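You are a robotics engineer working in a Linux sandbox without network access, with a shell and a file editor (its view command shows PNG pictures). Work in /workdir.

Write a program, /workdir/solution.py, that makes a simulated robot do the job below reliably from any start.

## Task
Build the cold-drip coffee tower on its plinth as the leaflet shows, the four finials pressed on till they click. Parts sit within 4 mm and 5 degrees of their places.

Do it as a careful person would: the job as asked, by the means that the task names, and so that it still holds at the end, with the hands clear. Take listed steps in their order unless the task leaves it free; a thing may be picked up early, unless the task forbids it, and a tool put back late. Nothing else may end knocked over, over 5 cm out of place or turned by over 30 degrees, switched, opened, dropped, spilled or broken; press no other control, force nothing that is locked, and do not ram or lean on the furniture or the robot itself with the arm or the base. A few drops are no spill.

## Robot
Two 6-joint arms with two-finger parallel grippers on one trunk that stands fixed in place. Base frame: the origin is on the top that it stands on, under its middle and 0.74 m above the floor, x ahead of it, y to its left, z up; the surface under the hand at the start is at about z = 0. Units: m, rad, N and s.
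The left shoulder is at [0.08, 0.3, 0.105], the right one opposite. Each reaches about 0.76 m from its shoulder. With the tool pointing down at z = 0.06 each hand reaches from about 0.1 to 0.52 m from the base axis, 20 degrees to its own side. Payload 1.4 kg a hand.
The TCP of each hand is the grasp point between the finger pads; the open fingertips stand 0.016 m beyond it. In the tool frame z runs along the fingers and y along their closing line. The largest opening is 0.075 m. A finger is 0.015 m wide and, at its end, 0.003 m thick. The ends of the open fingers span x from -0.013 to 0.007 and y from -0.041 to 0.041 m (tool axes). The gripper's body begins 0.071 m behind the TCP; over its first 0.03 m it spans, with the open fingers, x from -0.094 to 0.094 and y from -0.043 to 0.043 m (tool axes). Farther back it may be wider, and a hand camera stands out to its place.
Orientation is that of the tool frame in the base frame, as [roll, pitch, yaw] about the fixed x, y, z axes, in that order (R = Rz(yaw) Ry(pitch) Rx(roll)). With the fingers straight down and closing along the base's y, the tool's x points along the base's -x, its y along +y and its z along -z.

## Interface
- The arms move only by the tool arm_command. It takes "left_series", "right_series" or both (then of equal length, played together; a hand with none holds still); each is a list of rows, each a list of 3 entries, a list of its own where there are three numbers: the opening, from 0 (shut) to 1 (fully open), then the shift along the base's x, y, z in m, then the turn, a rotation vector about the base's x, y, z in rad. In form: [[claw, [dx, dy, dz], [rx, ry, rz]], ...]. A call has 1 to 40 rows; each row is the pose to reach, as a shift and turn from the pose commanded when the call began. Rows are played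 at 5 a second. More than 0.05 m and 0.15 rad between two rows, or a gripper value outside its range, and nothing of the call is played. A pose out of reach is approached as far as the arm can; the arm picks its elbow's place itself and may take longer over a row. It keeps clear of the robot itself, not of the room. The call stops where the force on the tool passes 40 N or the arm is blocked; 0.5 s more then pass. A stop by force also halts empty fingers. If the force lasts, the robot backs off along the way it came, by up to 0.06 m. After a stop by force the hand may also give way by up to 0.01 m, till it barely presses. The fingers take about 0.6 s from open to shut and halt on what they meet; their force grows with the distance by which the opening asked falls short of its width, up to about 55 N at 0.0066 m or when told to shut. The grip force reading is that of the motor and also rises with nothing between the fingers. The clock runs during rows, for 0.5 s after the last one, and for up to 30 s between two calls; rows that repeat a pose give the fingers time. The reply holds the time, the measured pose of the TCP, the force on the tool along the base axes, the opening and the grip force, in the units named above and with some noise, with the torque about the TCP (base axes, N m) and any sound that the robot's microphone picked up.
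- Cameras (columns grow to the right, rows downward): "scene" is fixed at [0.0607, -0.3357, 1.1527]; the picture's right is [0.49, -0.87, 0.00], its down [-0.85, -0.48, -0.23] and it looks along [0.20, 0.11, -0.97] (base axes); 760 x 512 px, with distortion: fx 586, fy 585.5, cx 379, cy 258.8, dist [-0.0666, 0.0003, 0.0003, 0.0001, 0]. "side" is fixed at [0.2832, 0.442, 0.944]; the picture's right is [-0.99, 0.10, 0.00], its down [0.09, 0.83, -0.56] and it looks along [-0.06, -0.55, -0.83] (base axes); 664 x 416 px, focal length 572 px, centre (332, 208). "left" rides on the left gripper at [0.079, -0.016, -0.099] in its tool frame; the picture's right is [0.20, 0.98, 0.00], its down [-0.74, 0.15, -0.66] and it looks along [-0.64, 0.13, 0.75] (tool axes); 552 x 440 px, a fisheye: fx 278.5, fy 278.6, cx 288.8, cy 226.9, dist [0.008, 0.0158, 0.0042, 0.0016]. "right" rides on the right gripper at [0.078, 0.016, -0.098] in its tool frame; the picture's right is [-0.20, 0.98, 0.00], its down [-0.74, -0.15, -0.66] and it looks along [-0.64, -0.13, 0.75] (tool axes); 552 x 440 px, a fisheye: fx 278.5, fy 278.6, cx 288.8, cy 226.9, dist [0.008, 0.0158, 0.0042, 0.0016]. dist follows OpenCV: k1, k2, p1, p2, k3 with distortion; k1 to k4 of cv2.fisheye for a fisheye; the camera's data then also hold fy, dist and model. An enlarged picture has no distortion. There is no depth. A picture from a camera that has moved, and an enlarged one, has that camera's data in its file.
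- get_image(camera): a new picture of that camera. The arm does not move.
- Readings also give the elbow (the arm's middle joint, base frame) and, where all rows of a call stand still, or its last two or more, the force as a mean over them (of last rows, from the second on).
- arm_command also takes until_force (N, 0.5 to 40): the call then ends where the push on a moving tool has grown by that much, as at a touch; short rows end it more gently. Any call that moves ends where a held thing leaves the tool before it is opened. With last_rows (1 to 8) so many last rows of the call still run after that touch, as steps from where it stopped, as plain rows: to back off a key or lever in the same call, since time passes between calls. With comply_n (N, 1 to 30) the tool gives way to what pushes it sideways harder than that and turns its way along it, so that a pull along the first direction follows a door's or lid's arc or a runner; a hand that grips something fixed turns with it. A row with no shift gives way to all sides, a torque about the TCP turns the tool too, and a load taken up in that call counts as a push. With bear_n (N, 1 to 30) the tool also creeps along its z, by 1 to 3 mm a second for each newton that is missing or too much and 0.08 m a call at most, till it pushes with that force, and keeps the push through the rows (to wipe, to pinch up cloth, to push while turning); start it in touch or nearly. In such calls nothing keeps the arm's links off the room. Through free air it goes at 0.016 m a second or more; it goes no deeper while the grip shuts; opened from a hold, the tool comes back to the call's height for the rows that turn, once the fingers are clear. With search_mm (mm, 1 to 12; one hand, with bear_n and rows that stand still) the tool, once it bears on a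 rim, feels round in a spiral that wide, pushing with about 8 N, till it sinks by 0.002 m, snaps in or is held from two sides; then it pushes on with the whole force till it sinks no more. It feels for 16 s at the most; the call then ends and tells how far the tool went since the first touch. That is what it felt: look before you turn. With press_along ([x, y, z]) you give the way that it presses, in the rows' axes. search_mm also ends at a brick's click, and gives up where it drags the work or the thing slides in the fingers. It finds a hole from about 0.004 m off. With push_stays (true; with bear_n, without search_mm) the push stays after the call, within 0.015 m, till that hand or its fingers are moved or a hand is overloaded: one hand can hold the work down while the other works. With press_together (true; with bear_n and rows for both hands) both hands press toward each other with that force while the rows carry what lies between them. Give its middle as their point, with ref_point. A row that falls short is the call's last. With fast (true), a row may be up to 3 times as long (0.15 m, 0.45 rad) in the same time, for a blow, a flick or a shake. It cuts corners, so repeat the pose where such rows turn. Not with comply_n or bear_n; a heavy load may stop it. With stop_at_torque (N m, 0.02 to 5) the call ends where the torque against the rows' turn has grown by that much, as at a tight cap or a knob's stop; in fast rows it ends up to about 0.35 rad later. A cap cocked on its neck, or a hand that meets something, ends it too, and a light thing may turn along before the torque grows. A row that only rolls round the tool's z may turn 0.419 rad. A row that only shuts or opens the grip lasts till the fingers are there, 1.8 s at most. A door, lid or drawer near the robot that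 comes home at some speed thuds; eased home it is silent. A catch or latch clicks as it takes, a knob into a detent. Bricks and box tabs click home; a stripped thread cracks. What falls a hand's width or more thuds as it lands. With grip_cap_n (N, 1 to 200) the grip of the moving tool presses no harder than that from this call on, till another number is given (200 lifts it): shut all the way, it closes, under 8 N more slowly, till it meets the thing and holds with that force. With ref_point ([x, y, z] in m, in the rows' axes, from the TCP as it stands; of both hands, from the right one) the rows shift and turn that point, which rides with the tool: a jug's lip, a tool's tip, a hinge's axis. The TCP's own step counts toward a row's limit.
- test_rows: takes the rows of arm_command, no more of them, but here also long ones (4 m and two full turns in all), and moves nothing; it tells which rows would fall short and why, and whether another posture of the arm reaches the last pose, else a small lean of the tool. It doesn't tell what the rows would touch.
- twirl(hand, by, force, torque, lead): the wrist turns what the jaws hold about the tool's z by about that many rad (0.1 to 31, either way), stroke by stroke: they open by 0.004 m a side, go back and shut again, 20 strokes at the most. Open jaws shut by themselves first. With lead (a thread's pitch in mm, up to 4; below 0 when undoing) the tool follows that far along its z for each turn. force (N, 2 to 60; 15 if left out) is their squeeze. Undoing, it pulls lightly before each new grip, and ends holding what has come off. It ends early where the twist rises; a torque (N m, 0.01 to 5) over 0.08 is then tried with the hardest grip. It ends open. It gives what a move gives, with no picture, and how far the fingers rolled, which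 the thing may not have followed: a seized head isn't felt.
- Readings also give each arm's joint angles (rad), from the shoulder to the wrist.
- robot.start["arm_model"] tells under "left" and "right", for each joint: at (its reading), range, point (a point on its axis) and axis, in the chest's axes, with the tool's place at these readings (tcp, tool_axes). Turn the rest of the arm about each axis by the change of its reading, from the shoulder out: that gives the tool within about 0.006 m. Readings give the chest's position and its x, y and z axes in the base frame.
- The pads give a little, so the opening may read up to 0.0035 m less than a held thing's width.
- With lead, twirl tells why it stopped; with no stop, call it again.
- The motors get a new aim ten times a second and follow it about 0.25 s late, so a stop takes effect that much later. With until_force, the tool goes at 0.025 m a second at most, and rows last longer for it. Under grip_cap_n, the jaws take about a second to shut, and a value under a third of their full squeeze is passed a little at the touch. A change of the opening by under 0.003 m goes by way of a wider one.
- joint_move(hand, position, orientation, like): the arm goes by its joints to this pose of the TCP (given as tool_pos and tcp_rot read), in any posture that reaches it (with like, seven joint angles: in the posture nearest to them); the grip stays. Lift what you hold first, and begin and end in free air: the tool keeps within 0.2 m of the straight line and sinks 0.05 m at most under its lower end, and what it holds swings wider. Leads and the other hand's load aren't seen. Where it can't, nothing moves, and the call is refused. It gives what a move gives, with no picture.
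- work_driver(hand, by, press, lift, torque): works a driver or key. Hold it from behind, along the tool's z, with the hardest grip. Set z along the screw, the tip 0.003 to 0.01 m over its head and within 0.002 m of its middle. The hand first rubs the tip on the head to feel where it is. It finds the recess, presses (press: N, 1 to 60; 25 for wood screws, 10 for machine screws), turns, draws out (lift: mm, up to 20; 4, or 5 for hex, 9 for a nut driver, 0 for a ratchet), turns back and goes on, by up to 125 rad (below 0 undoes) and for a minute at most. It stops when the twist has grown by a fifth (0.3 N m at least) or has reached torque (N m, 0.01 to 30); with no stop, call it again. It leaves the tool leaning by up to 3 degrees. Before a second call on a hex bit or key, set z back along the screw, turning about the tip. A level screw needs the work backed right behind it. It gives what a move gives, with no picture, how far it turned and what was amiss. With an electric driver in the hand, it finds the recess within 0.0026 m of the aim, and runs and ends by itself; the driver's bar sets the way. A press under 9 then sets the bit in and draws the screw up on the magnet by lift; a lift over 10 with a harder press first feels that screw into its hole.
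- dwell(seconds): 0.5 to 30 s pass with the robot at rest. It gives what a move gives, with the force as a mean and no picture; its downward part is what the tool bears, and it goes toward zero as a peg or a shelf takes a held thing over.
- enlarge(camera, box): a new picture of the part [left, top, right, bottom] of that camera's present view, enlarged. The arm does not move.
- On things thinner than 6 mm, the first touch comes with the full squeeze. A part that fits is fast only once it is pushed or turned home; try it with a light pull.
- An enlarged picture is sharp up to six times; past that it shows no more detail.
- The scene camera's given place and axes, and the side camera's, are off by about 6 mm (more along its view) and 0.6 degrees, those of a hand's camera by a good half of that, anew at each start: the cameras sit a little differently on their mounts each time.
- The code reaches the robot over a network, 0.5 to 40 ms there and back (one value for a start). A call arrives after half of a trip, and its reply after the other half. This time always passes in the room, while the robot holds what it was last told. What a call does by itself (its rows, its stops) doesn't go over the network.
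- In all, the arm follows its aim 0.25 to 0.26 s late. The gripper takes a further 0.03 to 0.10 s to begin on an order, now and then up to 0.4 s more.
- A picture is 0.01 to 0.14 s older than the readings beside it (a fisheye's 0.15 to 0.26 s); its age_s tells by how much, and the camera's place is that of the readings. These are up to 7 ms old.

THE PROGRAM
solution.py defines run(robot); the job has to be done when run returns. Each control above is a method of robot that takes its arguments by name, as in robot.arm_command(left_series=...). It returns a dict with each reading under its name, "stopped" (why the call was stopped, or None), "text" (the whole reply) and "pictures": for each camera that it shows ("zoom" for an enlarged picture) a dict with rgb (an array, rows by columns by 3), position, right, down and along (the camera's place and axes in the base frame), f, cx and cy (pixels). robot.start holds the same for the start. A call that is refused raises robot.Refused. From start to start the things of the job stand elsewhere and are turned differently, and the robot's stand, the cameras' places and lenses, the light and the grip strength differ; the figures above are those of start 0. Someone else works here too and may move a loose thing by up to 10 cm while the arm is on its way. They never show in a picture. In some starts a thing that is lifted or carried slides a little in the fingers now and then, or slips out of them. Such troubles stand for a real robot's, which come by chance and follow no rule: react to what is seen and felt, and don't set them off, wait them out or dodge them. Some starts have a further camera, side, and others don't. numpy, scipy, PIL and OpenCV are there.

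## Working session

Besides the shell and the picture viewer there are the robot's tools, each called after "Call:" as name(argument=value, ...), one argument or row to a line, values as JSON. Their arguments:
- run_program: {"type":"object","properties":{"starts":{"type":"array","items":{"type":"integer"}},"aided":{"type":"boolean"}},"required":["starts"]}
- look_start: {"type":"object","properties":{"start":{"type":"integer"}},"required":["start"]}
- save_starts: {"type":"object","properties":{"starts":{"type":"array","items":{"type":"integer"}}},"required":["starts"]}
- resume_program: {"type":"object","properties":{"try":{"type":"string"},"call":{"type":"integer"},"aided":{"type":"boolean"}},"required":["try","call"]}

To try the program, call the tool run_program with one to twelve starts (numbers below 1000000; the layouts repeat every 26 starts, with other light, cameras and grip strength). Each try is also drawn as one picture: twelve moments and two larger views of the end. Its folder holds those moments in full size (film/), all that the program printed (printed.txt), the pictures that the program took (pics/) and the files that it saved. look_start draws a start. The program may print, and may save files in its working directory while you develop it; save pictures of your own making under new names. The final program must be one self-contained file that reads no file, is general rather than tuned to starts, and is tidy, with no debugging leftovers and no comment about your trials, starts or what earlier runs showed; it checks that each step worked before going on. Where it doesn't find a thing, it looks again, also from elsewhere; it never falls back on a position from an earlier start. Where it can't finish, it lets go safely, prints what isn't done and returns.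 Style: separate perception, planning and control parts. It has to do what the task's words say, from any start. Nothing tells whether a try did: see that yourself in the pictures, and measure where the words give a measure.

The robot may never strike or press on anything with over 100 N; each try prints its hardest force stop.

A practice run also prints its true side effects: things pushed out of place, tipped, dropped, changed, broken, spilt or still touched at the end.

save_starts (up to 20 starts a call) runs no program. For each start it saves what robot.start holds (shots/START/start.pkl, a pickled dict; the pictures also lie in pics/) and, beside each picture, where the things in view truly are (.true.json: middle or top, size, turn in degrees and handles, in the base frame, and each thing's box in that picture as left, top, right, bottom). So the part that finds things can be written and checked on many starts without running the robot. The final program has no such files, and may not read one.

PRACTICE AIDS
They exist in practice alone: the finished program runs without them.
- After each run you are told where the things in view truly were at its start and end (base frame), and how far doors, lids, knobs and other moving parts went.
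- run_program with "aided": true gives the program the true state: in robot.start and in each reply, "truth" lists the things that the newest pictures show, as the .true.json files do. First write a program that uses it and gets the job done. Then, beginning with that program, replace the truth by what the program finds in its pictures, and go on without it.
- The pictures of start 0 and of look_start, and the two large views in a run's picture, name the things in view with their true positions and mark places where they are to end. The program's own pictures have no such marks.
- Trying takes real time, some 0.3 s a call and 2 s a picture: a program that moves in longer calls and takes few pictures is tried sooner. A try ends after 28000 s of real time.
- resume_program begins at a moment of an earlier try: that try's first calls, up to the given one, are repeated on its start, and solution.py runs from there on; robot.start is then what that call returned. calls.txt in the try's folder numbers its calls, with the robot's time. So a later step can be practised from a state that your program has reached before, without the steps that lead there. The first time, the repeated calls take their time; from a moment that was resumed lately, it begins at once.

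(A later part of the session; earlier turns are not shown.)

View /workdir/v/a.png

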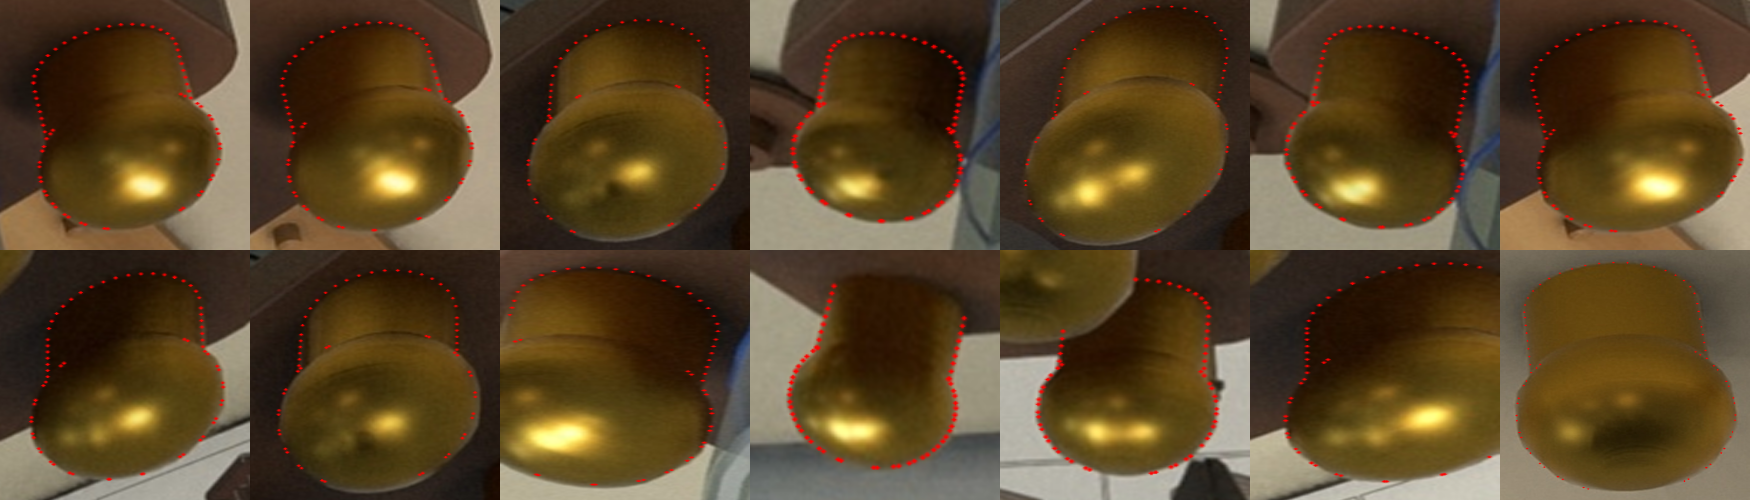

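```bash
cd /workdir; wc -l src/*.py; cat build.sh; cat src/00_head.py src/10_geom.py src/20_solids.py src/25_parts.py
```

```text
   10 src/00_head.py
  101 src/10_geom.py
  179 src/20_solids.py
   97 src/25_parts.py
  165 src/30_view.py
  109 src/35_build.py
  137 src/40_belief.py
   64 src/42_spot.py
  148 src/44_world.py
   85 src/46_find.py
  174 src/50_plan.py
   69 src/55_steps.py
  122 src/60_arm.py
  209 src/70_hand.py
  113 src/80_job.py
 1782 total
#!/bin/bash
# usage: build.sh [extra.py]  -> solution.py
cd /workdir; python3 - "$@" <<'P'
import glob,sys
fs=sorted(glob.glob('src/*.py'))+sys.argv[1:]
open('solution.py','w').write('\n\n\n'.join(open(f).read().strip('\n') for f in fs)+'\n')
P
python3 -m py_compile solution.py && wc -l solution.py
"""Builds the cold-drip coffee tower on its plinth, step by step as the leaflet shows."""

import itertools
from dataclasses import dataclass, replace

import cv2
import numpy as np
from scipy.linalg import block_diag
from scipy.spatial import ConvexHull
from scipy.spatial.transform import Rotation
# ---------------------------------------------------------------- geometry

UP = np.array([0.0, 0.0, 1.0])


def rot_x(a):
    c, s = np.cos(a), np.sin(a)
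    return np.array([[1, 0, 0], [0, c, -s], [0, s, c]])


def rot_y(a):
    c, s = np.cos(a), np.sin(a)
    return np.array([[c, 0, s], [0, 1, 0], [-s, 0, c]])


def rot_z(a):
    c, s = np.cos(a), np.sin(a)
    return np.array([[c, -s, 0], [s, c, 0], [0, 0, 1]])


def frame(rot=None, pos=None):
    m = np.eye(4)
    if rot is not None:
        m[:3, :3] = rot
    if pos is not None:
        m[:3, 3] = pos
    return m


def spin(angle):
    return frame(rot_z(angle))


def skew(v):
    """The matrix of the cross product with v."""
    return np.array([[0, -v[2], v[1]], [v[2], 0, -v[0]], [-v[1], v[0], 0]])


def carried(lever):
    """How a step of a frame shows at a point that lies lever away from its origin."""
    return np.block([[np.eye(3), -skew(lever)], [np.zeros((3, 3)), np.eye(3)]])


def variances(*deviations):
    return np.diag(np.square(np.concatenate([np.atleast_1d(d) for d in deviations])))


def shift(x, y, z):
    return frame(pos=(x, y, z))


def inverse(m):
    return frame(m[:3, :3].T, -m[:3, :3].T @ m[:3, 3])


def apply(m, points):
    return np.asarray(points, float) @ m[:3, :3].T + m[:3, 3]


def apply_each(frames, point):
    return frames[..., :3, :3] @ np.asarray(point, float) + frames[..., :3, 3]


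def unit(v):
    return v / np.maximum(np.linalg.norm(v, axis=-1, keepdims=True), 1e-12)


def turn(rotvec):
    return cv2.Rodrigues(np.asarray(rotvec, float))[0]


def rotvec(rot):
    return Rotation.from_matrix(rot).as_rotvec()


def moved(m, step):
    """The frame m shifted by step[:3] and turned about its own origin by step[3:], in its parent's axes."""
    return frame(turn(step[3:]) @ m[:3, :3], m[:3, 3] + step[:3])


def step_between(a, b):
    """The step for which moved(a, step) is b."""
    return np.r_[b[:3, 3] - a[:3, 3], rotvec(b[:3, :3] @ a[:3, :3].T)]


def yaw_of(m):
    return np.arctan2(m[1, 0], m[0, 0])


def lean_of(m):
    return np.arccos(np.clip(m[2, 2], -1, 1))


def wrap(angle, period=2 * np.pi):
    return (angle + period / 2) % period - period / 2


def aligning(a, b):
    """The least rotation that takes the direction a to the direction b."""
    axis = np.cross(a, b)
    return turn(unit(axis) * np.arctan2(np.linalg.norm(axis), np.dot(a, b)))
# ---------------------------------------------------------------- solids and their outlines

class Lathe:
    """A solid of revolution about z. The profile lists (radius, height) in mm, with the material to its left."""

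    def __init__(self, profile, at=(0, 0), clear=False, plain=()):
        self.profile = np.array(profile, float) / 1000
        self.at = np.array([at[0], at[1], 0]) / 1000
        self.clear = clear
        self.plain = plain
        self.run = np.diff(self.profile, axis=0)
        self.normal = unit(self.run[:, ::-1] * [1, -1])

    def outline(self, eye):
        """Points and tangents of the creases and the silhouette as seen from eye, and which of them face it."""
        eye = eye - self.at
        found = [self._crease(i, eye) for i in range(1, len(self.profile) - 1)
                 if i not in self.plain and self.normal[i - 1] @ self.normal[i] < 0.85]
        found += [self._silhouette(i, eye) for i in range(len(self.run)) if abs(self.normal[i, 0]) > 0.1]
        points, tangents, facing = (np.concatenate(x) for x in zip(*found))
        return points + self.at, tangents, facing

    def _crease(self, i, eye):
        radius, height = self.profile[i]
        radial = circle(24 if radius < 0.006 else 40 if radius < 0.012 else 80)
        points = radius * radial + height * UP
        faces = [np.sum((n[0] * radial + n[1] * UP) * unit(eye - points), axis=1) > 0.02
                 for n in self.normal[i - 1:i + 1]]
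        convex = self.run[i - 1, 0] * self.run[i, 1] > self.run[i - 1, 1] * self.run[i, 0]
        return points, np.cross(UP, radial), faces[0] | faces[1] if convex or self.clear else faces[0] & faces[1]

    def _silhouette(self, i, eye):
        (nr, nz), count = self.normal[i], 1 + int(np.hypot(*self.run[i]) / 0.0012)
        radius, height = (self.profile[i] + np.outer((np.arange(count) + 0.5) / count, self.run[i])).T
        cosine = (nr * radius[0] + nz * (height[0] - eye[2])) / (nr * max(np.hypot(eye[0], eye[1]), 1e-6))
        sides = np.arctan2(eye[1], eye[0]) + np.array([1, -1]) * np.arccos(np.clip(cosine, -1, 1))
        radial = np.repeat(np.c_[np.cos(sides), np.sin(sides), [0, 0]], count, axis=0)
        points = np.tile(radius, 2)[:, None] * radial + np.tile(height, 2)[:, None] * UP
        tangents = unit(np.cross(nr * radial + nz * UP, eye - points))
        return points, tangents, np.full(2 * count, abs(cosine) < 1 and nr > 0)

    def hides(self, points, eye):
        if self.clear:
            return np.zeros(len(points), bool)
        start, ray = sight_lines(points - self.at, eye - self.at)
        (r0, z0), (dr, dz) = self.profile[:-1].T[:, :, None], self.run.T[:, :, None]
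        dz = np.where(np.abs(dz) < 1e-6, 1e-6, dz)
        base, slope = r0 + dr / dz * (start[:, 2] - z0), dr / dz * ray[:, 2]
        a = np.sum(ray[:, :2] ** 2, axis=1) - slope ** 2
        b = np.sum(start[:, :2] * ray[:, :2], axis=1) - base * slope
        c = np.sum(start[:, :2] ** 2, axis=1) - base ** 2
        with np.errstate(invalid="ignore", divide="ignore"):
            t = (-b + np.array([1, -1])[:, None, None] * np.sqrt(b * b - a * c)) / a
            along = (start[:, 2] + t * ray[:, 2] - z0) / dz
            return np.any((t > 0) & (t < 1) & (along > 0) & (along < 1), axis=(0, 1))


class Ring:
    """A level circle drawn on glass: the border of a band or, with a thickness, both sides of a bead."""

    def __init__(self, radius, height, thickness=0.0):
        self.radius, self.height, self.thickness = radius / 1000, height / 1000, thickness / 1000

    def outline(self, eye):
        radial = circle(64)
        points, tangents = self.radius * radial + self.height * UP, np.cross(UP, radial)
        if self.thickness:
            aside = unit(np.cross(tangents, eye - points)) * self.thickness / 2
            points, tangents = np.r_[points + aside, points - aside], np.r_[tangents, tangents]
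        return points, tangents, np.ones(len(points), bool)

    def hides(self, points, eye):
        return np.zeros(len(points), bool)


class Slab:
    """A board with rounded corners and through holes (x, y, radius), all in mm."""

    def __init__(self, length, width, bottom, top, corner=0.0, holes=()):
        self.half = np.array([length, width]) / 2000
        self.levels = np.array([bottom, top]) / 1000
        self.holes = np.array(holes, float).reshape(-1, 3) / 1000
        rim, outward = [], []
        for k in range(4):
            out, along = rot_z(k * np.pi / 2)[:, :2].T
            depth, reach = np.abs(np.array([out[:2], along[:2]])) @ (self.half - corner / 1000)
            offsets = np.linspace(-1, 1, int(reach / 0.001) + 2)[1:-1] * reach
            bend = np.linspace(0, np.pi / 2, int(corner) + 2)[1:-1]
            fan = np.outer(np.cos(bend), out) + np.outer(np.sin(bend), along)
            rim += [(depth + corner / 1000) * out + np.outer(offsets, along),
                    depth * out + reach * along + fan * corner / 1000]
            outward += [np.tile(out, (len(offsets), 1)), fan]
        for x, y, radius in self.holes:
            radial = circle(24 if radius < 0.006 else 56)
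            rim.append([x, y, 0] + radius * radial)
            outward.append(-radial)
        self.rim, self.outward = np.concatenate(rim), np.concatenate(outward)

    def outline(self, eye):
        wall = np.sum(self.outward * (eye - self.rim), axis=1) > 0
        points = np.r_[self.rim + self.levels[0] * UP, self.rim + self.levels[1] * UP]
        facing = np.r_[wall | (eye[2] < self.levels[0]), wall | (eye[2] > self.levels[1])]
        return points, np.tile(np.cross(UP, self.outward), (2, 1)), facing

    def hides(self, points, eye):
        start, ray = sight_lines(points, eye)
        ray = np.where(np.abs(ray) < 1e-9, 1e-9, ray)
        lower, upper = np.r_[-self.half, self.levels[0]], np.r_[self.half, self.levels[1]]
        t = np.sort([(lower - start) / ray, (upper - start) / ray], axis=0)
        enter, leave = np.maximum(t[0].max(axis=1), 0), np.minimum(t[1].min(axis=1), 1)
        hidden = leave > enter
        for x, y, radius in self.holes:
            ends = [np.linalg.norm((start + s[:, None] * ray)[:, :2] - [x, y], axis=1) for s in (enter, leave)]
            hidden &= np.maximum(*ends) > radius
        return hidden


class Hull:
    """The convex hull of some corners in mm. Its outline is its silhouette."""

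    def __init__(self, corners):
        hull = ConvexHull(np.array(corners, float) / 1000)
        self.planes, self.edges = hull.equations, []
        for face, others in enumerate(hull.neighbors):
            for other in others[others > face]:
                self.edges.append((face, other, *hull.points[np.intersect1d(*hull.simplices[[face, other]])]))

    def outline(self, eye):
        front, points, tangents = self.planes @ np.r_[eye, 1] > 0, [], []
        for face, other, a, b in self.edges:
            if front[face] != front[other]:
                count = int(np.linalg.norm(b - a) / 0.0007) + 1
                points.append(a + np.outer((np.arange(count) + 0.5) / count, b - a))
                tangents.append(np.tile(unit(b - a), (count, 1)))
        points = np.concatenate(points)
        return points, np.concatenate(tangents), np.ones(len(points), bool)

    def hides(self, points, eye):
        start, ray = sight_lines(points, eye)
        gap, rate = start @ self.planes[:, :3].T + self.planes[:, 3], ray @ self.planes[:, :3].T
        t = -gap / np.where(np.abs(rate) < 1e-9, 1e-9, rate)
        return np.where(rate > -1e-9, t, 1).min(axis=1).clip(max=1) > np.where(rate < 0, t, 0).max(axis=1).clip(0)


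class Balls:
    """Balls in metres that only serve to hide other things."""

    def __init__(self, centres, radii):
        self.centres, self.radii = centres, radii

    def hides(self, points, eye):
        ray, offsets = (eye - points)[:, None], self.centres - points[:, None]
        along = np.clip(np.sum(offsets * ray, axis=2) / np.sum(ray ** 2, axis=2), 0, 1)
        return np.any(np.linalg.norm(offsets - along[..., None] * ray, axis=2) < self.radii, axis=1)


def circle(count):
    angles = (np.arange(count) + 0.5) * 2 * np.pi / count
    return np.c_[np.cos(angles), np.sin(angles), np.zeros(count)]


def sight_lines(points, eye):
    """Segments (start, vector) to the eye that begin just clear of the points' own surface."""
    start = points + unit(eye - points) * 0.0012
    return start, eye - start


def dome(radius, height, first, last, count):
    """Profile points on a sphere about the given height, between two latitudes in degrees."""
    return [(radius * np.cos(a), height + radius * np.sin(a)) for a in np.radians(np.linspace(first, last, count))]


def shape_of(*solids):
    """A shape is a list of solids, each with its own frame."""
    return [(solid, np.eye(4)) for solid in solids]


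def placed(shape, pose):
    return [(solid, pose @ place) for solid, place in shape]
# ---------------------------------------------------------------- the kit

@dataclass(eq=False)
class Kind:
    """A kind of thing, in mm about the middle of its foot.

    blocks: its bulk as upright prisms (half length, half width, corner radius, bore radius, bottom, top).
    patch: how it looks from above (colour, height, half length, half width, corner radius).
    grip: the height of the fingertips' ends on it, and its width there. weight and squeeze are in N.
    """
    name: str
    shape: list
    blocks: list
    patch: tuple = ()
    grip: tuple = (0, 0)
    weight: float = 0.3
    squeeze: float = 200.0
    round: bool = True

    def __post_init__(self):
        self.blocks, self.grip = np.array(self.blocks, float) / 1000, np.array(self.grip, float) / 1000
        self.height = self.blocks[:, 5].max()
        self.radius = (np.hypot(self.blocks[:, 0], self.blocks[:, 1]) + self.blocks[:, 2]).max()


def pin(bottom, top):
    """Profile of a chamfered brass pin."""
    return [(3.9, bottom), (3.9, top - 1.5), (2.45, top), (0, top)]


def drum(radius, bottom, top, bore=0):
    return 0, 0, radius, bore, bottom, top


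def corners_of(blocks):
    """Corners of the boxes round some blocks."""
    return np.array([(x * (half_x + corner), y * (half_y + corner), z) for half_x, half_y, corner, _, *levels in blocks
                     for x, y, z in itertools.product((-1, 1), (-1, 1), levels)])


def block_distances(points, things):
    """Distance from each point to the nearest of some things, each given by its pose and its blocks."""
    backs = np.float32([back for pose, blocks in things for back in [inverse(pose)] * len(blocks)])
    half_x, half_y, corner, bore, bottom, top = np.float32(np.concatenate([blocks for _, blocks in things])).T
    x, y, z = (np.float32(points) @ backs[:, k, :3].T + backs[:, k, 3] for k in range(3))
    side = np.hypot(np.maximum(np.abs(x) - half_x, 0), np.maximum(np.abs(y) - half_y, 0)) - corner
    side, end = np.maximum(side, np.where(bore > 0, bore - np.hypot(x, y), -1)), np.maximum(bottom - z, z - top)
    return np.where((side > 0) & (end > 0), np.hypot(side, end), np.maximum(side, end)).min(axis=-1)


PINS = [(x, y) for x in (-52, 52) for y in (-18, 18)]
RACK_PINS = [(x, y) for y in (-27, 27) for x in (-103, -51, 1, 53)]
RACK_CUP = (105, 0)
SPIGOT = Lathe([(5.25, 0), (13.6, 0), (14.95, 1.3), (14.95, 15.9), (5.25, 15.9), (5.25, 0)])

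PLINTH = Kind("plinth", shape_of(
    Slab(169.9, 95.9, 1.5, 18.5), Lathe([(31.1, 20), (33, 20), (33, 25.9), (31.1, 25.9), (31.1, 20), (33, 20)]),
    *[Lathe([(0, 20), (3.9, 20), (3.9, 29.5), (2.75, 30.9), (0, 30.9)], at) for at in PINS]),
    [(84, 47, 1, 0, 0, 20), (52, 18, 4, 0, 20, 31), drum(33, 20, 26)], ("dark wood", 18, 82, 45, 2), round=False)
RACK = Kind("rack", shape_of(Slab(249.8, 89.8, 0, 8.4), Lathe([(0, 8.4), (10.8, 8.4), (10.8, 22.8), (0, 22.8)], RACK_CUP)),
            [(124, 44, 1, 0, 0, 9), (104, 27, 11, 0, 9, 24)], ("light wood", 9, 122, 42, 2), round=False)
LEG = Kind("wooden leg", shape_of(Lathe([(0, 0), (8.25, 0), (8.25, 84)] + pin(84, 105))),
           [drum(8.5, 0, 84), drum(4, 84, 105)], grip=(64, 17))
POST = Kind("brass post", shape_of(Lathe([(0, 0), (6.9, 0), (6.9, 78)] + pin(78, 98))),
            [drum(7, 0, 78), drum(4, 78, 98)], grip=(58, 14), weight=0.7)
SHELF = Kind("shelf", shape_of(Slab(131.8, 57.6, 0.15, 9.85, 8, [(0, 0, 15.5)] + [(x, y, 4.55) for x, y in PINS])),
             [(58, 21, 8, 15.5, 0, 10)], ("dark wood", 9, 57, 20, 8), (2, 58), round=False)
CARAFE = Kind("carafe", shape_of(
    Lathe([(0, 0), (28.45, 0), (28.45, 45.2), (22, 62), (0, 62)], clear=True, plain=(2, 3)),
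    Ring(21.7, 61, 2.05), Ring(28.55, 28.4), Ring(28.55, 42.7)),
    [drum(28.5, 0, 54), drum(23, 54, 62)], ("glass", 32, 0, 0, 28), (24, 57), squeeze=30)
CYLINDER = Kind("coffee cylinder", shape_of(
    SPIGOT, Lathe([(0, 15.9), (23.95, 15.9), (23.95, 66), (0, 66)], clear=True, plain=(2,)),
    Ring(22.35, 65, 2.05), Ring(24.2, 49.2, 0.7)),
    [drum(15, 0, 16), drum(24, 16, 66, 21)], ("glass", 38, 0, 0, 24), (42, 48), squeeze=30)
FLASK = Kind("water flask", shape_of(
    SPIGOT, Lathe([(0, 15.9), (28.45, 15.9), (28.45, 72), (0, 72)], clear=True, plain=(2,)),
    Ring(26.85, 71, 2.05), *[Ring(28.65, z, 0.75) for z in (31.5, 43.3, 55.1)]),
    [drum(15, 0, 16), drum(28.5, 16, 72, 25.5)], ("glass", 42, 0, 0, 28), (48, 57), squeeze=30)
FILTER = Kind("drip filter", shape_of(
    Lathe([(0, 0), (17.3, 0), (19.45, 2.7), (19.45, 9), (3, 9), (3, 46.7), (5.95, 46.7), (5.95, 58.4), (4.5, 60),
           (0, 60)])),
    [drum(19.5, 0, 9), drum(6, 9, 60)], ("white", 8, 0, 0, 18), (47, 12))
NEEDLE = Kind("valve needle", shape_of(Lathe([(0, 0), (3.9, 0), (3.9, 13.5), (9, 13.5), (9, 16.5)] + pin(16.5, 94))),
              [drum(9, 13, 17), drum(4, 0, 94)], grip=(76, 8))
LID = Kind("lid", shape_of(
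    Lathe([(4.8, 0), (23.9, 0), (23.9, 5.8), (29, 5.8), (29, 9.9), (11, 9.9), (11, 24), (4.8, 24), (4.8, 0)])),
    [drum(29, 0, 10), drum(11, 10, 24)], ("dark wood", 10, 0, 0, 28), (12.5, 22))
FINIAL = Kind("finial", shape_of(Lathe([(0, 0), (7.6, 0)] + dome(9.5, 14.8, -37, 90, 12), plain=(2,))),
              [drum(9.5, 0, 24.3)], ("brass", 14, 0, 0, 8), (8, 19))
LEAFLET = Kind("leaflet", [(Slab(298, 430, -0.1, 0.1), frame(rot_y(-np.pi / 2), (0, 0, 0.149)))],
               [(3, 215, 2, 0, 0, 298)], round=False)
LEAFLET_LEAN = 0.535

STOCK = {PLINTH: 1, RACK: 1, SHELF: 2, CARAFE: 1, CYLINDER: 1, FLASK: 1, FILTER: 1, LID: 1, FINIAL: 4}
ON_RACK = [(LEG if y < 0 else POST, shift(x / 1000, y / 1000, 0.009)) for x, y in RACK_PINS] + [
    (NEEDLE, shift(RACK_CUP[0] / 1000, RACK_CUP[1] / 1000, 0.0098))]
```

```bash
cd /workdir; cat src/30_view.py src/35_build.py src/40_belief.py
```

```text
# ---------------------------------------------------------------- perception: pictures and outline fitting

class View:
    """One picture with its lens. Points are given in the camera's own frame."""

    DIRECTIONS = 12

    def __init__(self, picture):
        self.rgb = np.ascontiguousarray(picture["rgb"], np.uint8)
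        self.size = np.array(self.rgb.shape[1::-1])
        self.focal = np.array([picture["f"], picture.get("fy", picture["f"])], float)
        self.centre = np.array([picture["cx"], picture["cy"]], float) - 0.5
        self.model, self.dist = picture.get("model"), picture.get("dist")
        u, _, v = np.linalg.svd(np.array([picture["right"], picture["down"], picture["along"]], float).T)
        self.told_pose = frame(u @ v, picture["position"])
        self.image = cv2.GaussianBlur(np.sqrt(self.rgb.astype(np.float32) / 255 + 0.02), (0, 0), 0.7)
        self._responses = {}

    def project(self, points):
        points = np.atleast_2d(points)
        if self.model == "fisheye":
            radius = np.maximum(np.hypot(points[:, 0], points[:, 1]), 1e-9)
            angle = np.arctan2(radius, points[:, 2])
            flat = points[:, :2] * (angle * np.polyval(np.r_[self.dist[::-1], 1], angle ** 2) / radius)[:, None]
        else:
            flat = points[:, :2] / np.maximum(points[:, 2:], 1e-3)
            if self.model == "radial":
                k1, k2, p1, p2, k3 = self.dist
                (x, y), r2 = flat.T, np.minimum(np.sum(flat ** 2, axis=1), 3.0)
                flat = flat * np.polyval([k3, k2, k1, 1], r2)[:, None]
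                flat += np.c_[2 * p1 * x * y + p2 * (r2 + 2 * x * x), p1 * (r2 + 2 * y * y) + 2 * p2 * x * y]
        return flat * self.focal + self.centre

    def slopes(self, points):
        """How the pixels change with the points: an array of 2 by 3 matrices."""
        pixels = self.project(points)
        return np.stack([self.project(points + d) - pixels for d in np.eye(3) * 1e-5], axis=2) / 1e-5

    def inside(self, pixels, margin=0):
        return np.all((pixels >= margin) & (pixels <= self.size - 1 - margin), axis=-1)

    def sample(self, image, pixels):
        pixels = np.asarray(pixels, np.float32)
        return cv2.remap(image, pixels[..., 0], pixels[..., 1], cv2.INTER_LINEAR, borderMode=cv2.BORDER_REPLICATE)

    def responses(self, spread):
        """For each edge direction, a map of how near a clear edge of that direction is (0 to 1)."""
        if not self._responses:
            gx, gy = (cv2.Sobel(self.image, cv2.CV_32F, *order, scale=0.125) for order in ((1, 0), (0, 1)))
            xx, xy, yy = (cv2.GaussianBlur(np.sum(a * b, axis=2), (0, 0), 0.6) for a, b in ((gx, gx), (gx, gy), (gy, gy)))
            angle, strength = 0.5 * np.arctan2(2 * xy, xx - yy), np.sqrt(np.hypot(xx - yy, 2 * xy))
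            self.noise = max(float(np.median(strength)), 0.001)
            clear = np.clip((strength - 2 * self.noise) / (5 * self.noise + 0.012), 0, 1)
            self._responses[0] = [clear * np.clip(1.3 - 2.6 * np.abs(np.sin(angle - k * np.pi / self.DIRECTIONS)), 0, 1)
                                  for k in range(self.DIRECTIONS)]
        if spread not in self._responses:
            disc = cv2.getStructuringElement(cv2.MORPH_ELLIPSE, (2 * (spread // 2) + 1,) * 2)
            maps = [cv2.GaussianBlur(cv2.dilate(m.astype(np.float32), disc), (0, 0), 0.5 * spread)
                    for m in self._responses[0]]
            self._responses[spread] = np.pad(maps, ((0, 0), (1, 1), (1, 1)))
        return self._responses[spread]

    def support(self, pixels, normals, spread):
        """Edge response under each outline point; pixels may hold many placings of the outline."""
        direction = np.rint(np.arctan2(normals[:, 1], normals[:, 0]) / np.pi * self.DIRECTIONS).astype(int)
        index = np.clip(pixels + 1.5, 0, self.size + 1).astype(int)
        return self.responses(spread)[direction % self.DIRECTIONS, index[..., 1], index[..., 0]]

    def nearest_edges(self, pixels, normals, reach):
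        """Distance along each normal to the likeliest edge within reach, and how clear that edge is."""
        offsets = np.arange(-np.ceil(reach) - 2, np.ceil(reach) + 2.1, 0.5)
        line = pixels[:, None] + offsets[:, None] * normals[:, None]
        along = normals[:, None, ::-1] * [1, -1]
        profile = sum(self.sample(self.image, line + k * along) for k in (-1.5, 0, 1.5)) / 3
        strength = np.linalg.norm(profile[:, 2:] - profile[:, :-2], axis=2)
        before, peak, after = strength[:, :-2], strength[:, 1:-1], strength[:, 2:]
        offsets = offsets[2:-2]
        clear = np.clip((peak - 1.5 * self.noise) / (4 * self.noise + 0.008), 0, 1) * ((peak >= before) & (peak > after))
        best = np.argmax(clear * np.sqrt(peak) * np.exp(-2 * (offsets / reach) ** 2), axis=1)
        before, peak, after, clear = (x[np.arange(len(best)), best] for x in (before, peak, after, clear))
        return offsets[best] + 0.25 * (before - after) / np.minimum(before - 2 * peak + after, -1e-9), clear


@dataclass
class Outline:
    """The visible edges of a shape in one view, and how they move with a step of the shape's pose."""
    points: np.ndarray
    pixels: np.ndarray
    normals: np.ndarray
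    motion: np.ndarray


def outline_of(view, shape, pose, occluders=()):
    """Outline of a shape whose pose is given in the camera's frame, as are those of the solids that may hide it."""
    points, tangents = [], []
    for solid, place in placed(shape, pose):
        p, t, facing = solid.outline(inverse(place)[:3, 3])
        points.append(apply(place, p[facing]))
        tangents.append(t[facing] @ place[:3, :3].T)
    points, tangents = np.concatenate(points), np.concatenate(tangents)
    keep = view.inside(view.project(points), 3) & (points[:, 2] > 0.02)
    for solid, place in placed(shape, pose) + list(occluders):
        back = inverse(place)
        keep[keep] = ~solid.hides(apply(back, points[keep]), back[:3, 3])
    points, slopes = points[keep], view.slopes(points[keep])
    normals = unit(np.einsum("nij,nj->ni", slopes, tangents[keep]))[:, ::-1] * [1, -1]
    motion = np.concatenate([slopes, np.cross((points - pose[:3, 3])[:, None], slopes)], axis=2)
    return Outline(points, view.project(points), normals, motion)


@dataclass
class Fit:
    """A fitted pose in the camera's frame, what the picture alone tells of it, and the share of edges found."""
    pose: np.ndarray
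    information: np.ndarray
    pull: np.ndarray
    quality: float
    points: np.ndarray


def search_pose(view, shape, pose, covariance, occluders=()):
    """The pose within the prior whose outline lies best on the picture's edges, by a narrowing random search."""
    random = np.random.default_rng(0)
    values, vectors = np.linalg.eigh(covariance)
    root = vectors * np.sqrt(np.maximum(values, 1e-14))
    best, scatter, count = np.zeros((1, 6)), np.eye(6), 3000
    for _ in range(6):
        line = outline_of(view, shape, moved(pose, root @ best[0]), occluders)
        if len(line.points) < 12:
            break
        some = random.permutation(len(line.points))[:220]
        motion = (line.motion[some] @ root).astype(np.float32)
        blur = np.sqrt(np.mean(np.sum((motion @ scatter) ** 2, axis=2)))
        spread = int(2 ** np.clip(np.round(np.log2(max(blur, 1) / 2.5)), 0, 4))
        trials = np.r_[best, best[random.integers(len(best), size=count)] + random.normal(size=(count, 6)) @ scatter.T]
        pixels = line.pixels[some].astype(np.float32) + np.einsum(
            "nij,kj->kni", motion, (trials - best[0]).astype(np.float32), optimize=True)
        scores = view.support(pixels, line.normals[some], spread).mean(axis=1) - 0.002 * np.sum(trials ** 2, axis=1)
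        best = trials[np.argsort(-scores)[:40]]
        if blur < 2.0:
            break
        stiffness = np.einsum("nij,nik->jk", motion, motion) / len(motion) / (0.45 * blur) ** 2
        scatter, count = np.linalg.cholesky(np.linalg.inv(stiffness + 1.5 * np.eye(6))), 1500
    return moved(pose, root @ best[0])


def fit_pose(view, shape, pose, covariance, occluders=()):
    """Fits the shape to the picture, given a prior pose and the covariance of a step from it."""
    prior, stiffness = pose, np.linalg.inv(covariance + 1e-12 * np.eye(6))
    view.responses(1)
    pose = search_pose(view, shape, prior, covariance, occluders)
    for reach in (5.0, 4.0, 3.0, 2.0, 2.0):
        line = outline_of(view, shape, pose, occluders)
        if len(line.points) < 12:
            return Fit(prior, np.zeros((6, 6)), np.zeros(6), 0.0, line.points)
        gaps, clear = view.nearest_edges(line.pixels, line.normals, reach)
        rows, off, step = np.einsum("ni,nij->nj", line.normals, line.motion), step_between(prior, pose), np.zeros(6)
        for _ in range(4):
            weights = clear * np.clip(1 - ((gaps - rows @ step) / reach) ** 2, 0, 1) ** 2
            weights = weights * min(1.0, 120 / max(weights.sum(), 1))
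            information, pull = rows.T @ (weights[:, None] * rows), rows.T @ (weights * gaps)
            step = np.linalg.solve(information + stiffness, pull - stiffness @ off)
        pose = moved(pose, step)
    found = (np.abs(gaps - rows @ step) < 1.2) * view.support(line.pixels, line.normals, 1).clip(0, 0.4) / 0.4
    return Fit(pose, information, pull - information @ step, float(found.mean()), line.points)
# ---------------------------------------------------------------- the robot's build

SIDES = {"left": 1, "right": -1}
LOWER = np.array([-2.583, -1.536, 0.035, -1.536, -1.536, -2.06])
UPPER = np.array([2.583, 2.06, 3.054, 1.536, 1.536, 2.06])
AXES = np.array([(0, 0, 1), (0, 1, 0), (0, 1, 0), (0, 1, 0), (0, 0, -1), (1, 0, 0)], float)
ZEROS = np.array([0, 0, -np.pi / 2, 0, 0, 0])
LINKS = np.array([(0, 0, 0), (0.02, 0, 0), (0, 0, 0.264), (0.245, 0, 0.06), (0.074, 0, 0), (0, 0, 0)])
TOOL = frame([[0, 0, 1], [0, 1, 0], [-1, 0, 0]], (0.1663, 0, -0.044))
MASSES = np.array([0, 1.0, 1.0, 0.45, 0.4, 0.7])
CENTRES = np.array([(0, 0, 0), (0, 0, 0.13), (0.12, 0, 0.055), (0.05, 0, 0.03), (0, 0, 0), (0.07, 0, 0)])
WIDEST = 0.075

FINGER_END = Hull([(7, 0, 16), (-5, 0, 16), (6.3, 2.6, 15.5), (-4.5, 2.6, 15.5),
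                   (7.5, 0, -10), (-30, 0, -10), (5, 7.4, -10), (-26, 7.4, -10)])
FINGER_ROOT = Hull([(8.5, -0.3, -8), (-29, -0.3, -8), (6, 7.6, -8), (-26, 7.6, -8),
                    (10, -0.3, -56), (-75, -0.3, -56), (6, 29, -46), (-75, 29, -46), (6, 29, -56)])
PALM = Hull(list(itertools.product((-94, 12), (-50, 50), (-52, -80))))
FINGER_BALLS = [(x, y, z, radius) for z, y, radius, xs in (
    (14, 1.3, 2, (-4, 0.5, 5)), (8, 1.9, 2.6, (-10, -3, 4.5)), (0, 2.6, 3.2, (-18, -11, -3, 4)),
    (-10, 3.7, 4.2, (-26, -16, -6, 3.5)), (-22, 7, 7.5, (-33, -22, -10, 1)), (-34, 10, 10.5, (-45, -31, -16, -2)),
    (-50, 14, 14, (-80, -62, -44, -25, -5))) for x in xs]
PALM_BALLS = [(x, y, -68, 17) for x in (-80, -55, -30, -4) for y in (-29, 0, 29)] + [
    (-44, 0, -100, 33), (-44, 0, -130, 33), (-44, 0, -166, 36), (-86, 0, -95, 17)]
CAMERA_BALLS = [(87, 16, -108, 19), (62, 12, -110, 10), (42, 9, -112, 10), (22, 6, -114, 10), (2, 3, -116, 10)]
ARM_BALLS = {1: [(0, 0, 130, 42), (0, 0, 200, 42), (0, 0, 264, 50)],
             2: [(60, 0, 55, 42), (125, 0, 60, 38), (185, 0, 60, 38), (245, 0, 60, 42)],
             3: [(40, 0, 45, 36), (74, 0, 50, 40)]}


def shoulder(hand):
    return np.array([0.06, 0.3 * SIDES[hand], 0.105])


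def told_pose(reply, hand):
    return frame(Rotation.from_euler("xyz", reply[hand + "_tcp_rot"]).as_matrix(), reply[hand + "_tool_pos"])


def link_frames(hand, joints, errors=np.zeros((6, 6))):
    """The frames of the six links and of the tool, for any array of postures."""
    angles = (np.asarray(joints) + ZEROS)[..., None, None]
    chain = [frame(pos=shoulder(hand))]
    for j, axis in enumerate(AXES):
        joint = np.zeros(angles.shape[:-3] + (4, 4)) + np.eye(4)
        angle, cross = angles[..., j, :, :], skew(axis)
        joint[..., :3, :3] += np.sin(angle) * cross + (1 - np.cos(angle)) * (cross @ cross)
        chain.append(chain[-1] @ moved(frame(pos=LINKS[j]), errors[j]) @ joint)
    return np.stack(chain[1:] + [chain[-1] @ TOOL], axis=-3)


def tool_pose(hand, joints):
    return link_frames(hand, joints)[..., 6, :, :]


def joints_for(hand, poses):
    """The elbow-up posture for any array of tool poses; NaN where the arm is too short."""
    wrist = poses @ inverse(TOOL)
    x, y, z = np.moveaxis(wrist[..., :3, 3] - shoulder(hand), -1, 0)
    swing = np.arctan2(y, x)
    c, s = np.cos(swing)[..., None], np.sin(swing)[..., None]
    ahead, aside, up = (c * wrist[..., 0, :3] + s * wrist[..., 1, :3], c * wrist[..., 1, :3] - s * wrist[..., 0, :3],
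                        wrist[..., 2, :3])
    pitch = np.arctan2(-up[..., 0], ahead[..., 0])
    out, rise = np.hypot(x, y) - LINKS[1, 0] - LINKS[4, 0] * np.cos(pitch), z + LINKS[4, 0] * np.sin(pitch)
    upper, fore = np.linalg.norm(LINKS[2:4], axis=1)
    with np.errstate(invalid="ignore"):
        bend = np.arccos((out ** 2 + rise ** 2 - upper ** 2 - fore ** 2) / (2 * upper * fore))
    lean = np.arctan2(out, rise) - np.arctan2(fore * np.sin(bend), upper + fore * np.cos(bend))
    elbow = bend + np.arctan2(LINKS[3, 2], LINKS[3, 0])
    return np.stack([swing, lean, elbow, pitch - lean - elbow + np.pi / 2, -np.arcsin(np.clip(aside[..., 0], -1, 1)),
                     np.arctan2(-aside[..., 2], aside[..., 1])], axis=-1)


def joint_margin(joints):
    return np.nan_to_num(np.minimum(joints - LOWER, UPPER - joints).min(axis=-1), nan=-1)


def joint_slopes(frames, point):
    """The step at a point on the hand for a unit turn of each joint, in columns."""
    axes = np.einsum("jab,jb->ja", frames[:6, :3, :3], AXES)
    return np.r_[np.cross(axes, point - frames[:6, :3, 3]).T, axes.T]


def gravity_torques(frames):
    centres = np.einsum("jab,jb->ja", frames[:6, :3, :3], CENTRES) + frames[:6, :3, 3]
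    return -9.81 * sum(MASSES[k] * joint_slopes(frames, centres[k])[2] * (np.arange(6) <= k) for k in range(6))


def finger_shape(solid, opening):
    return [(solid, np.diag([1.0, side, 1, 1]) @ shift(0, opening / 2, 0)) for side in (1, -1)]


def hand_shape(opening):
    return finger_shape(FINGER_END, opening) + finger_shape(FINGER_ROOT, opening) + shape_of(PALM)


def hand_balls(hand, opening):
    """Balls (x, y, z, radius) that cover the hand, in the tool's frame."""
    finger = np.array(FINGER_BALLS, float) + [0, opening * 500, 0, 0]
    camera = np.array(CAMERA_BALLS) * [1, -SIDES[hand], 1, 1]
    return np.r_[finger, finger * [1, -1, 1, 1], PALM_BALLS, camera] / 1000


def robot_balls(frames, on_tool):
    """Centres and radii of balls that cover the arm and what rides on the tool, for any array of link frames."""
    groups = [(6, on_tool)] + [(link, np.array(balls) / 1000) for link, balls in ARM_BALLS.items()]
    centres = [balls[:, :3] @ np.swapaxes(frames[..., k, :3, :3], -1, -2) + frames[..., k, None, :3, 3]
               for k, balls in groups]
    return np.concatenate(centres, axis=-2), np.concatenate([balls[:, 3] for _, balls in groups])
# ---------------------------------------------------------------- perception: one joint estimate of robot and things

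class Belief:
    """A Kalman filter over the errors of its members. Links are pairs of a member and a Jacobian."""

    def __init__(self):
        self.covariance, self.members = np.zeros((0, 0)), []

    def enrol(self, member, covariance):
        member.index = len(self.covariance) + np.arange(len(covariance))
        self.covariance = block_diag(self.covariance, covariance)
        self.members.append(member)

    def _rows(self, links):
        rows = np.zeros((6, len(self.covariance)))
        for member, slopes in links:
            rows[:, member.index] += slopes
        return rows

    def spread(self, links):
        rows = self._rows(links)
        return rows @ self.covariance @ rows.T

    def rebase(self, index, links, noise):
        """From now on the six errors at index are those that the links give, plus fresh noise."""
        rows = self._rows(links)
        cross = rows @ self.covariance
        self.covariance[index, :], self.covariance[:, index] = cross, cross.T
        self.covariance[np.ix_(index, index)] = cross @ rows.T + noise

    def observe(self, links, information, pull):
        rows = self._rows(links)
        cross = self.covariance @ rows.T
        gain = cross @ np.linalg.inv(np.eye(6) + information @ rows @ cross)
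        self.covariance -= gain @ information @ cross.T
        self.covariance = (self.covariance + self.covariance.T) / 2
        for member in self.members:
            member.nudge(gain[member.index] @ pull)


class Body:
    """A thing with its pose: in the base frame, or in the frame of the camera of the hand that holds it."""

    def __init__(self, belief, kind, pose, covariance):
        self.kind, self.pose, self.holder, self.seated = kind, pose, None, False
        belief.enrol(self, covariance)

    def nudge(self, step):
        self.pose = moved(self.pose, step)


class FixedCamera:
    def __init__(self, belief, name, view):
        self.name, self.lens, self.pose = name, view, view.told_pose
        belief.enrol(self, variances([0.007] * 3, [0.01] * 3))

    def nudge(self, step):
        self.pose = moved(self.pose, step)

    def locate(self, view=None):
        return self.pose, np.eye(6)


class HandCamera:
    """The camera on a hand, with the arm's errors that set its true place apart from the one that is read.

    The errors are: each link's frame, each joint's give under gravity, its play to the side of the load and
    to the side of its last motion, the camera's mount, and a rest that fades as the arm moves.
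    """
    FRAMES, GIVE, PLAY, LAG, MOUNT, REST = (slice(a, b) for a, b in itertools.pairwise((0, 36, 42, 48, 54, 60, 66)))
    REST_SPREAD = variances([0.0008] * 3, [0.004] * 3)

    def __init__(self, belief, hand, view, told_tool):
        self.belief, self.name, self.lens = belief, hand, view
        self.told_mount = inverse(told_tool) @ view.told_pose
        self.errors, self.joints, self.way, self.opening = np.zeros(66), joints_for(hand, told_tool), np.zeros(6), WIDEST
        frames = np.c_[np.full((6, 3), 0.0015), 0.006 + 0.035 * np.abs(AXES)]
        frames[0] = 0.006, 0.006, 0.004, 0.013, 0.013, 0.04
        belief.enrol(self, block_diag(variances(frames.ravel(), [0, 0.003, 0.003, 0.015, 0.015, 0.015], [0.005] * 6,
                                                [0.0025] + [0.001] * 5, [0.003] * 3, [0.007] * 3), self.REST_SPREAD))

    def nudge(self, step):
        self.errors += step

    def track(self, joints, opening):
        """Takes in a new reading."""
        change = joints - self.joints
        self.way = np.clip(self.way + change / 0.003, -1, 1)
        self.joints, self.opening = joints, opening
        self.loosen(np.linalg.norm(change))

    def loosen(self, travel):
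        kept = np.exp(-travel / 0.8)
        slopes = np.eye(66)[self.REST] * kept
        self.errors[self.REST] *= kept
        self.belief.rebase(self.index[self.REST], [(self, slopes)], (1 - kept ** 2) * self.REST_SPREAD)

    @property
    def mount(self):
        return moved(self.told_mount, self.errors[self.MOUNT])

    def _loads(self, joints):
        torques = gravity_torques(link_frames(self.name, joints))
        return np.array([torques, np.tanh(torques / 0.05), self.way])

    def _frames(self, joints):
        give = np.sum(self._loads(joints) * self.errors[self.GIVE.start:self.LAG.stop].reshape(3, 6), axis=0)
        return link_frames(self.name, joints + give, self.errors[self.FRAMES].reshape(6, 6))

    def tool(self, joints=None):
        """The true pose of the tool at these readings."""
        return moved(self._frames(self.joints if joints is None else joints)[6], self.errors[self.REST])

    def shape(self):
        """The hand and the arm in the base frame, as they hide things from other cameras."""
        body = hand_balls(self.name, self.opening)[2 * len(FINGER_BALLS):]
        arm = Balls(*robot_balls(self._frames(self.joints), body + [0, 0, 0, 0.004]))
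        return placed(hand_shape(self.opening), self.tool()) + shape_of(arm)

    def readings_for(self, pose):
        """The joint readings at which the tool truly has this pose."""
        aim = joints = joints_for(self.name, pose)
        for _ in range(4):
            if np.all(np.isfinite(joints)):
                joints = joints + aim - joints_for(self.name, self.tool(joints))
        return joints

    def locate(self, view=None):
        """The camera's pose, at the view's readings if one is given, and how it moves with the errors."""
        joints = self.joints if view is None else joints_for(self.name, view.told_pose @ inverse(self.told_mount))
        frames, tool = self._frames(joints), self.tool(joints)
        pose = tool @ self.mount
        parents = [np.eye(3)] + list(frames[:5, :3, :3])
        columns = [carried(pose[:3, 3] - frames[j, :3, 3]) @ block_diag(parents[j], parents[j]) for j in range(6)]
        columns += [joint_slopes(frames, pose[:3, 3]) * load for load in self._loads(joints)]
        columns += [block_diag(tool[:3, :3], tool[:3, :3]), carried(pose[:3, 3] - tool[:3, 3])]
        return pose, np.concatenate(columns, axis=1)
```

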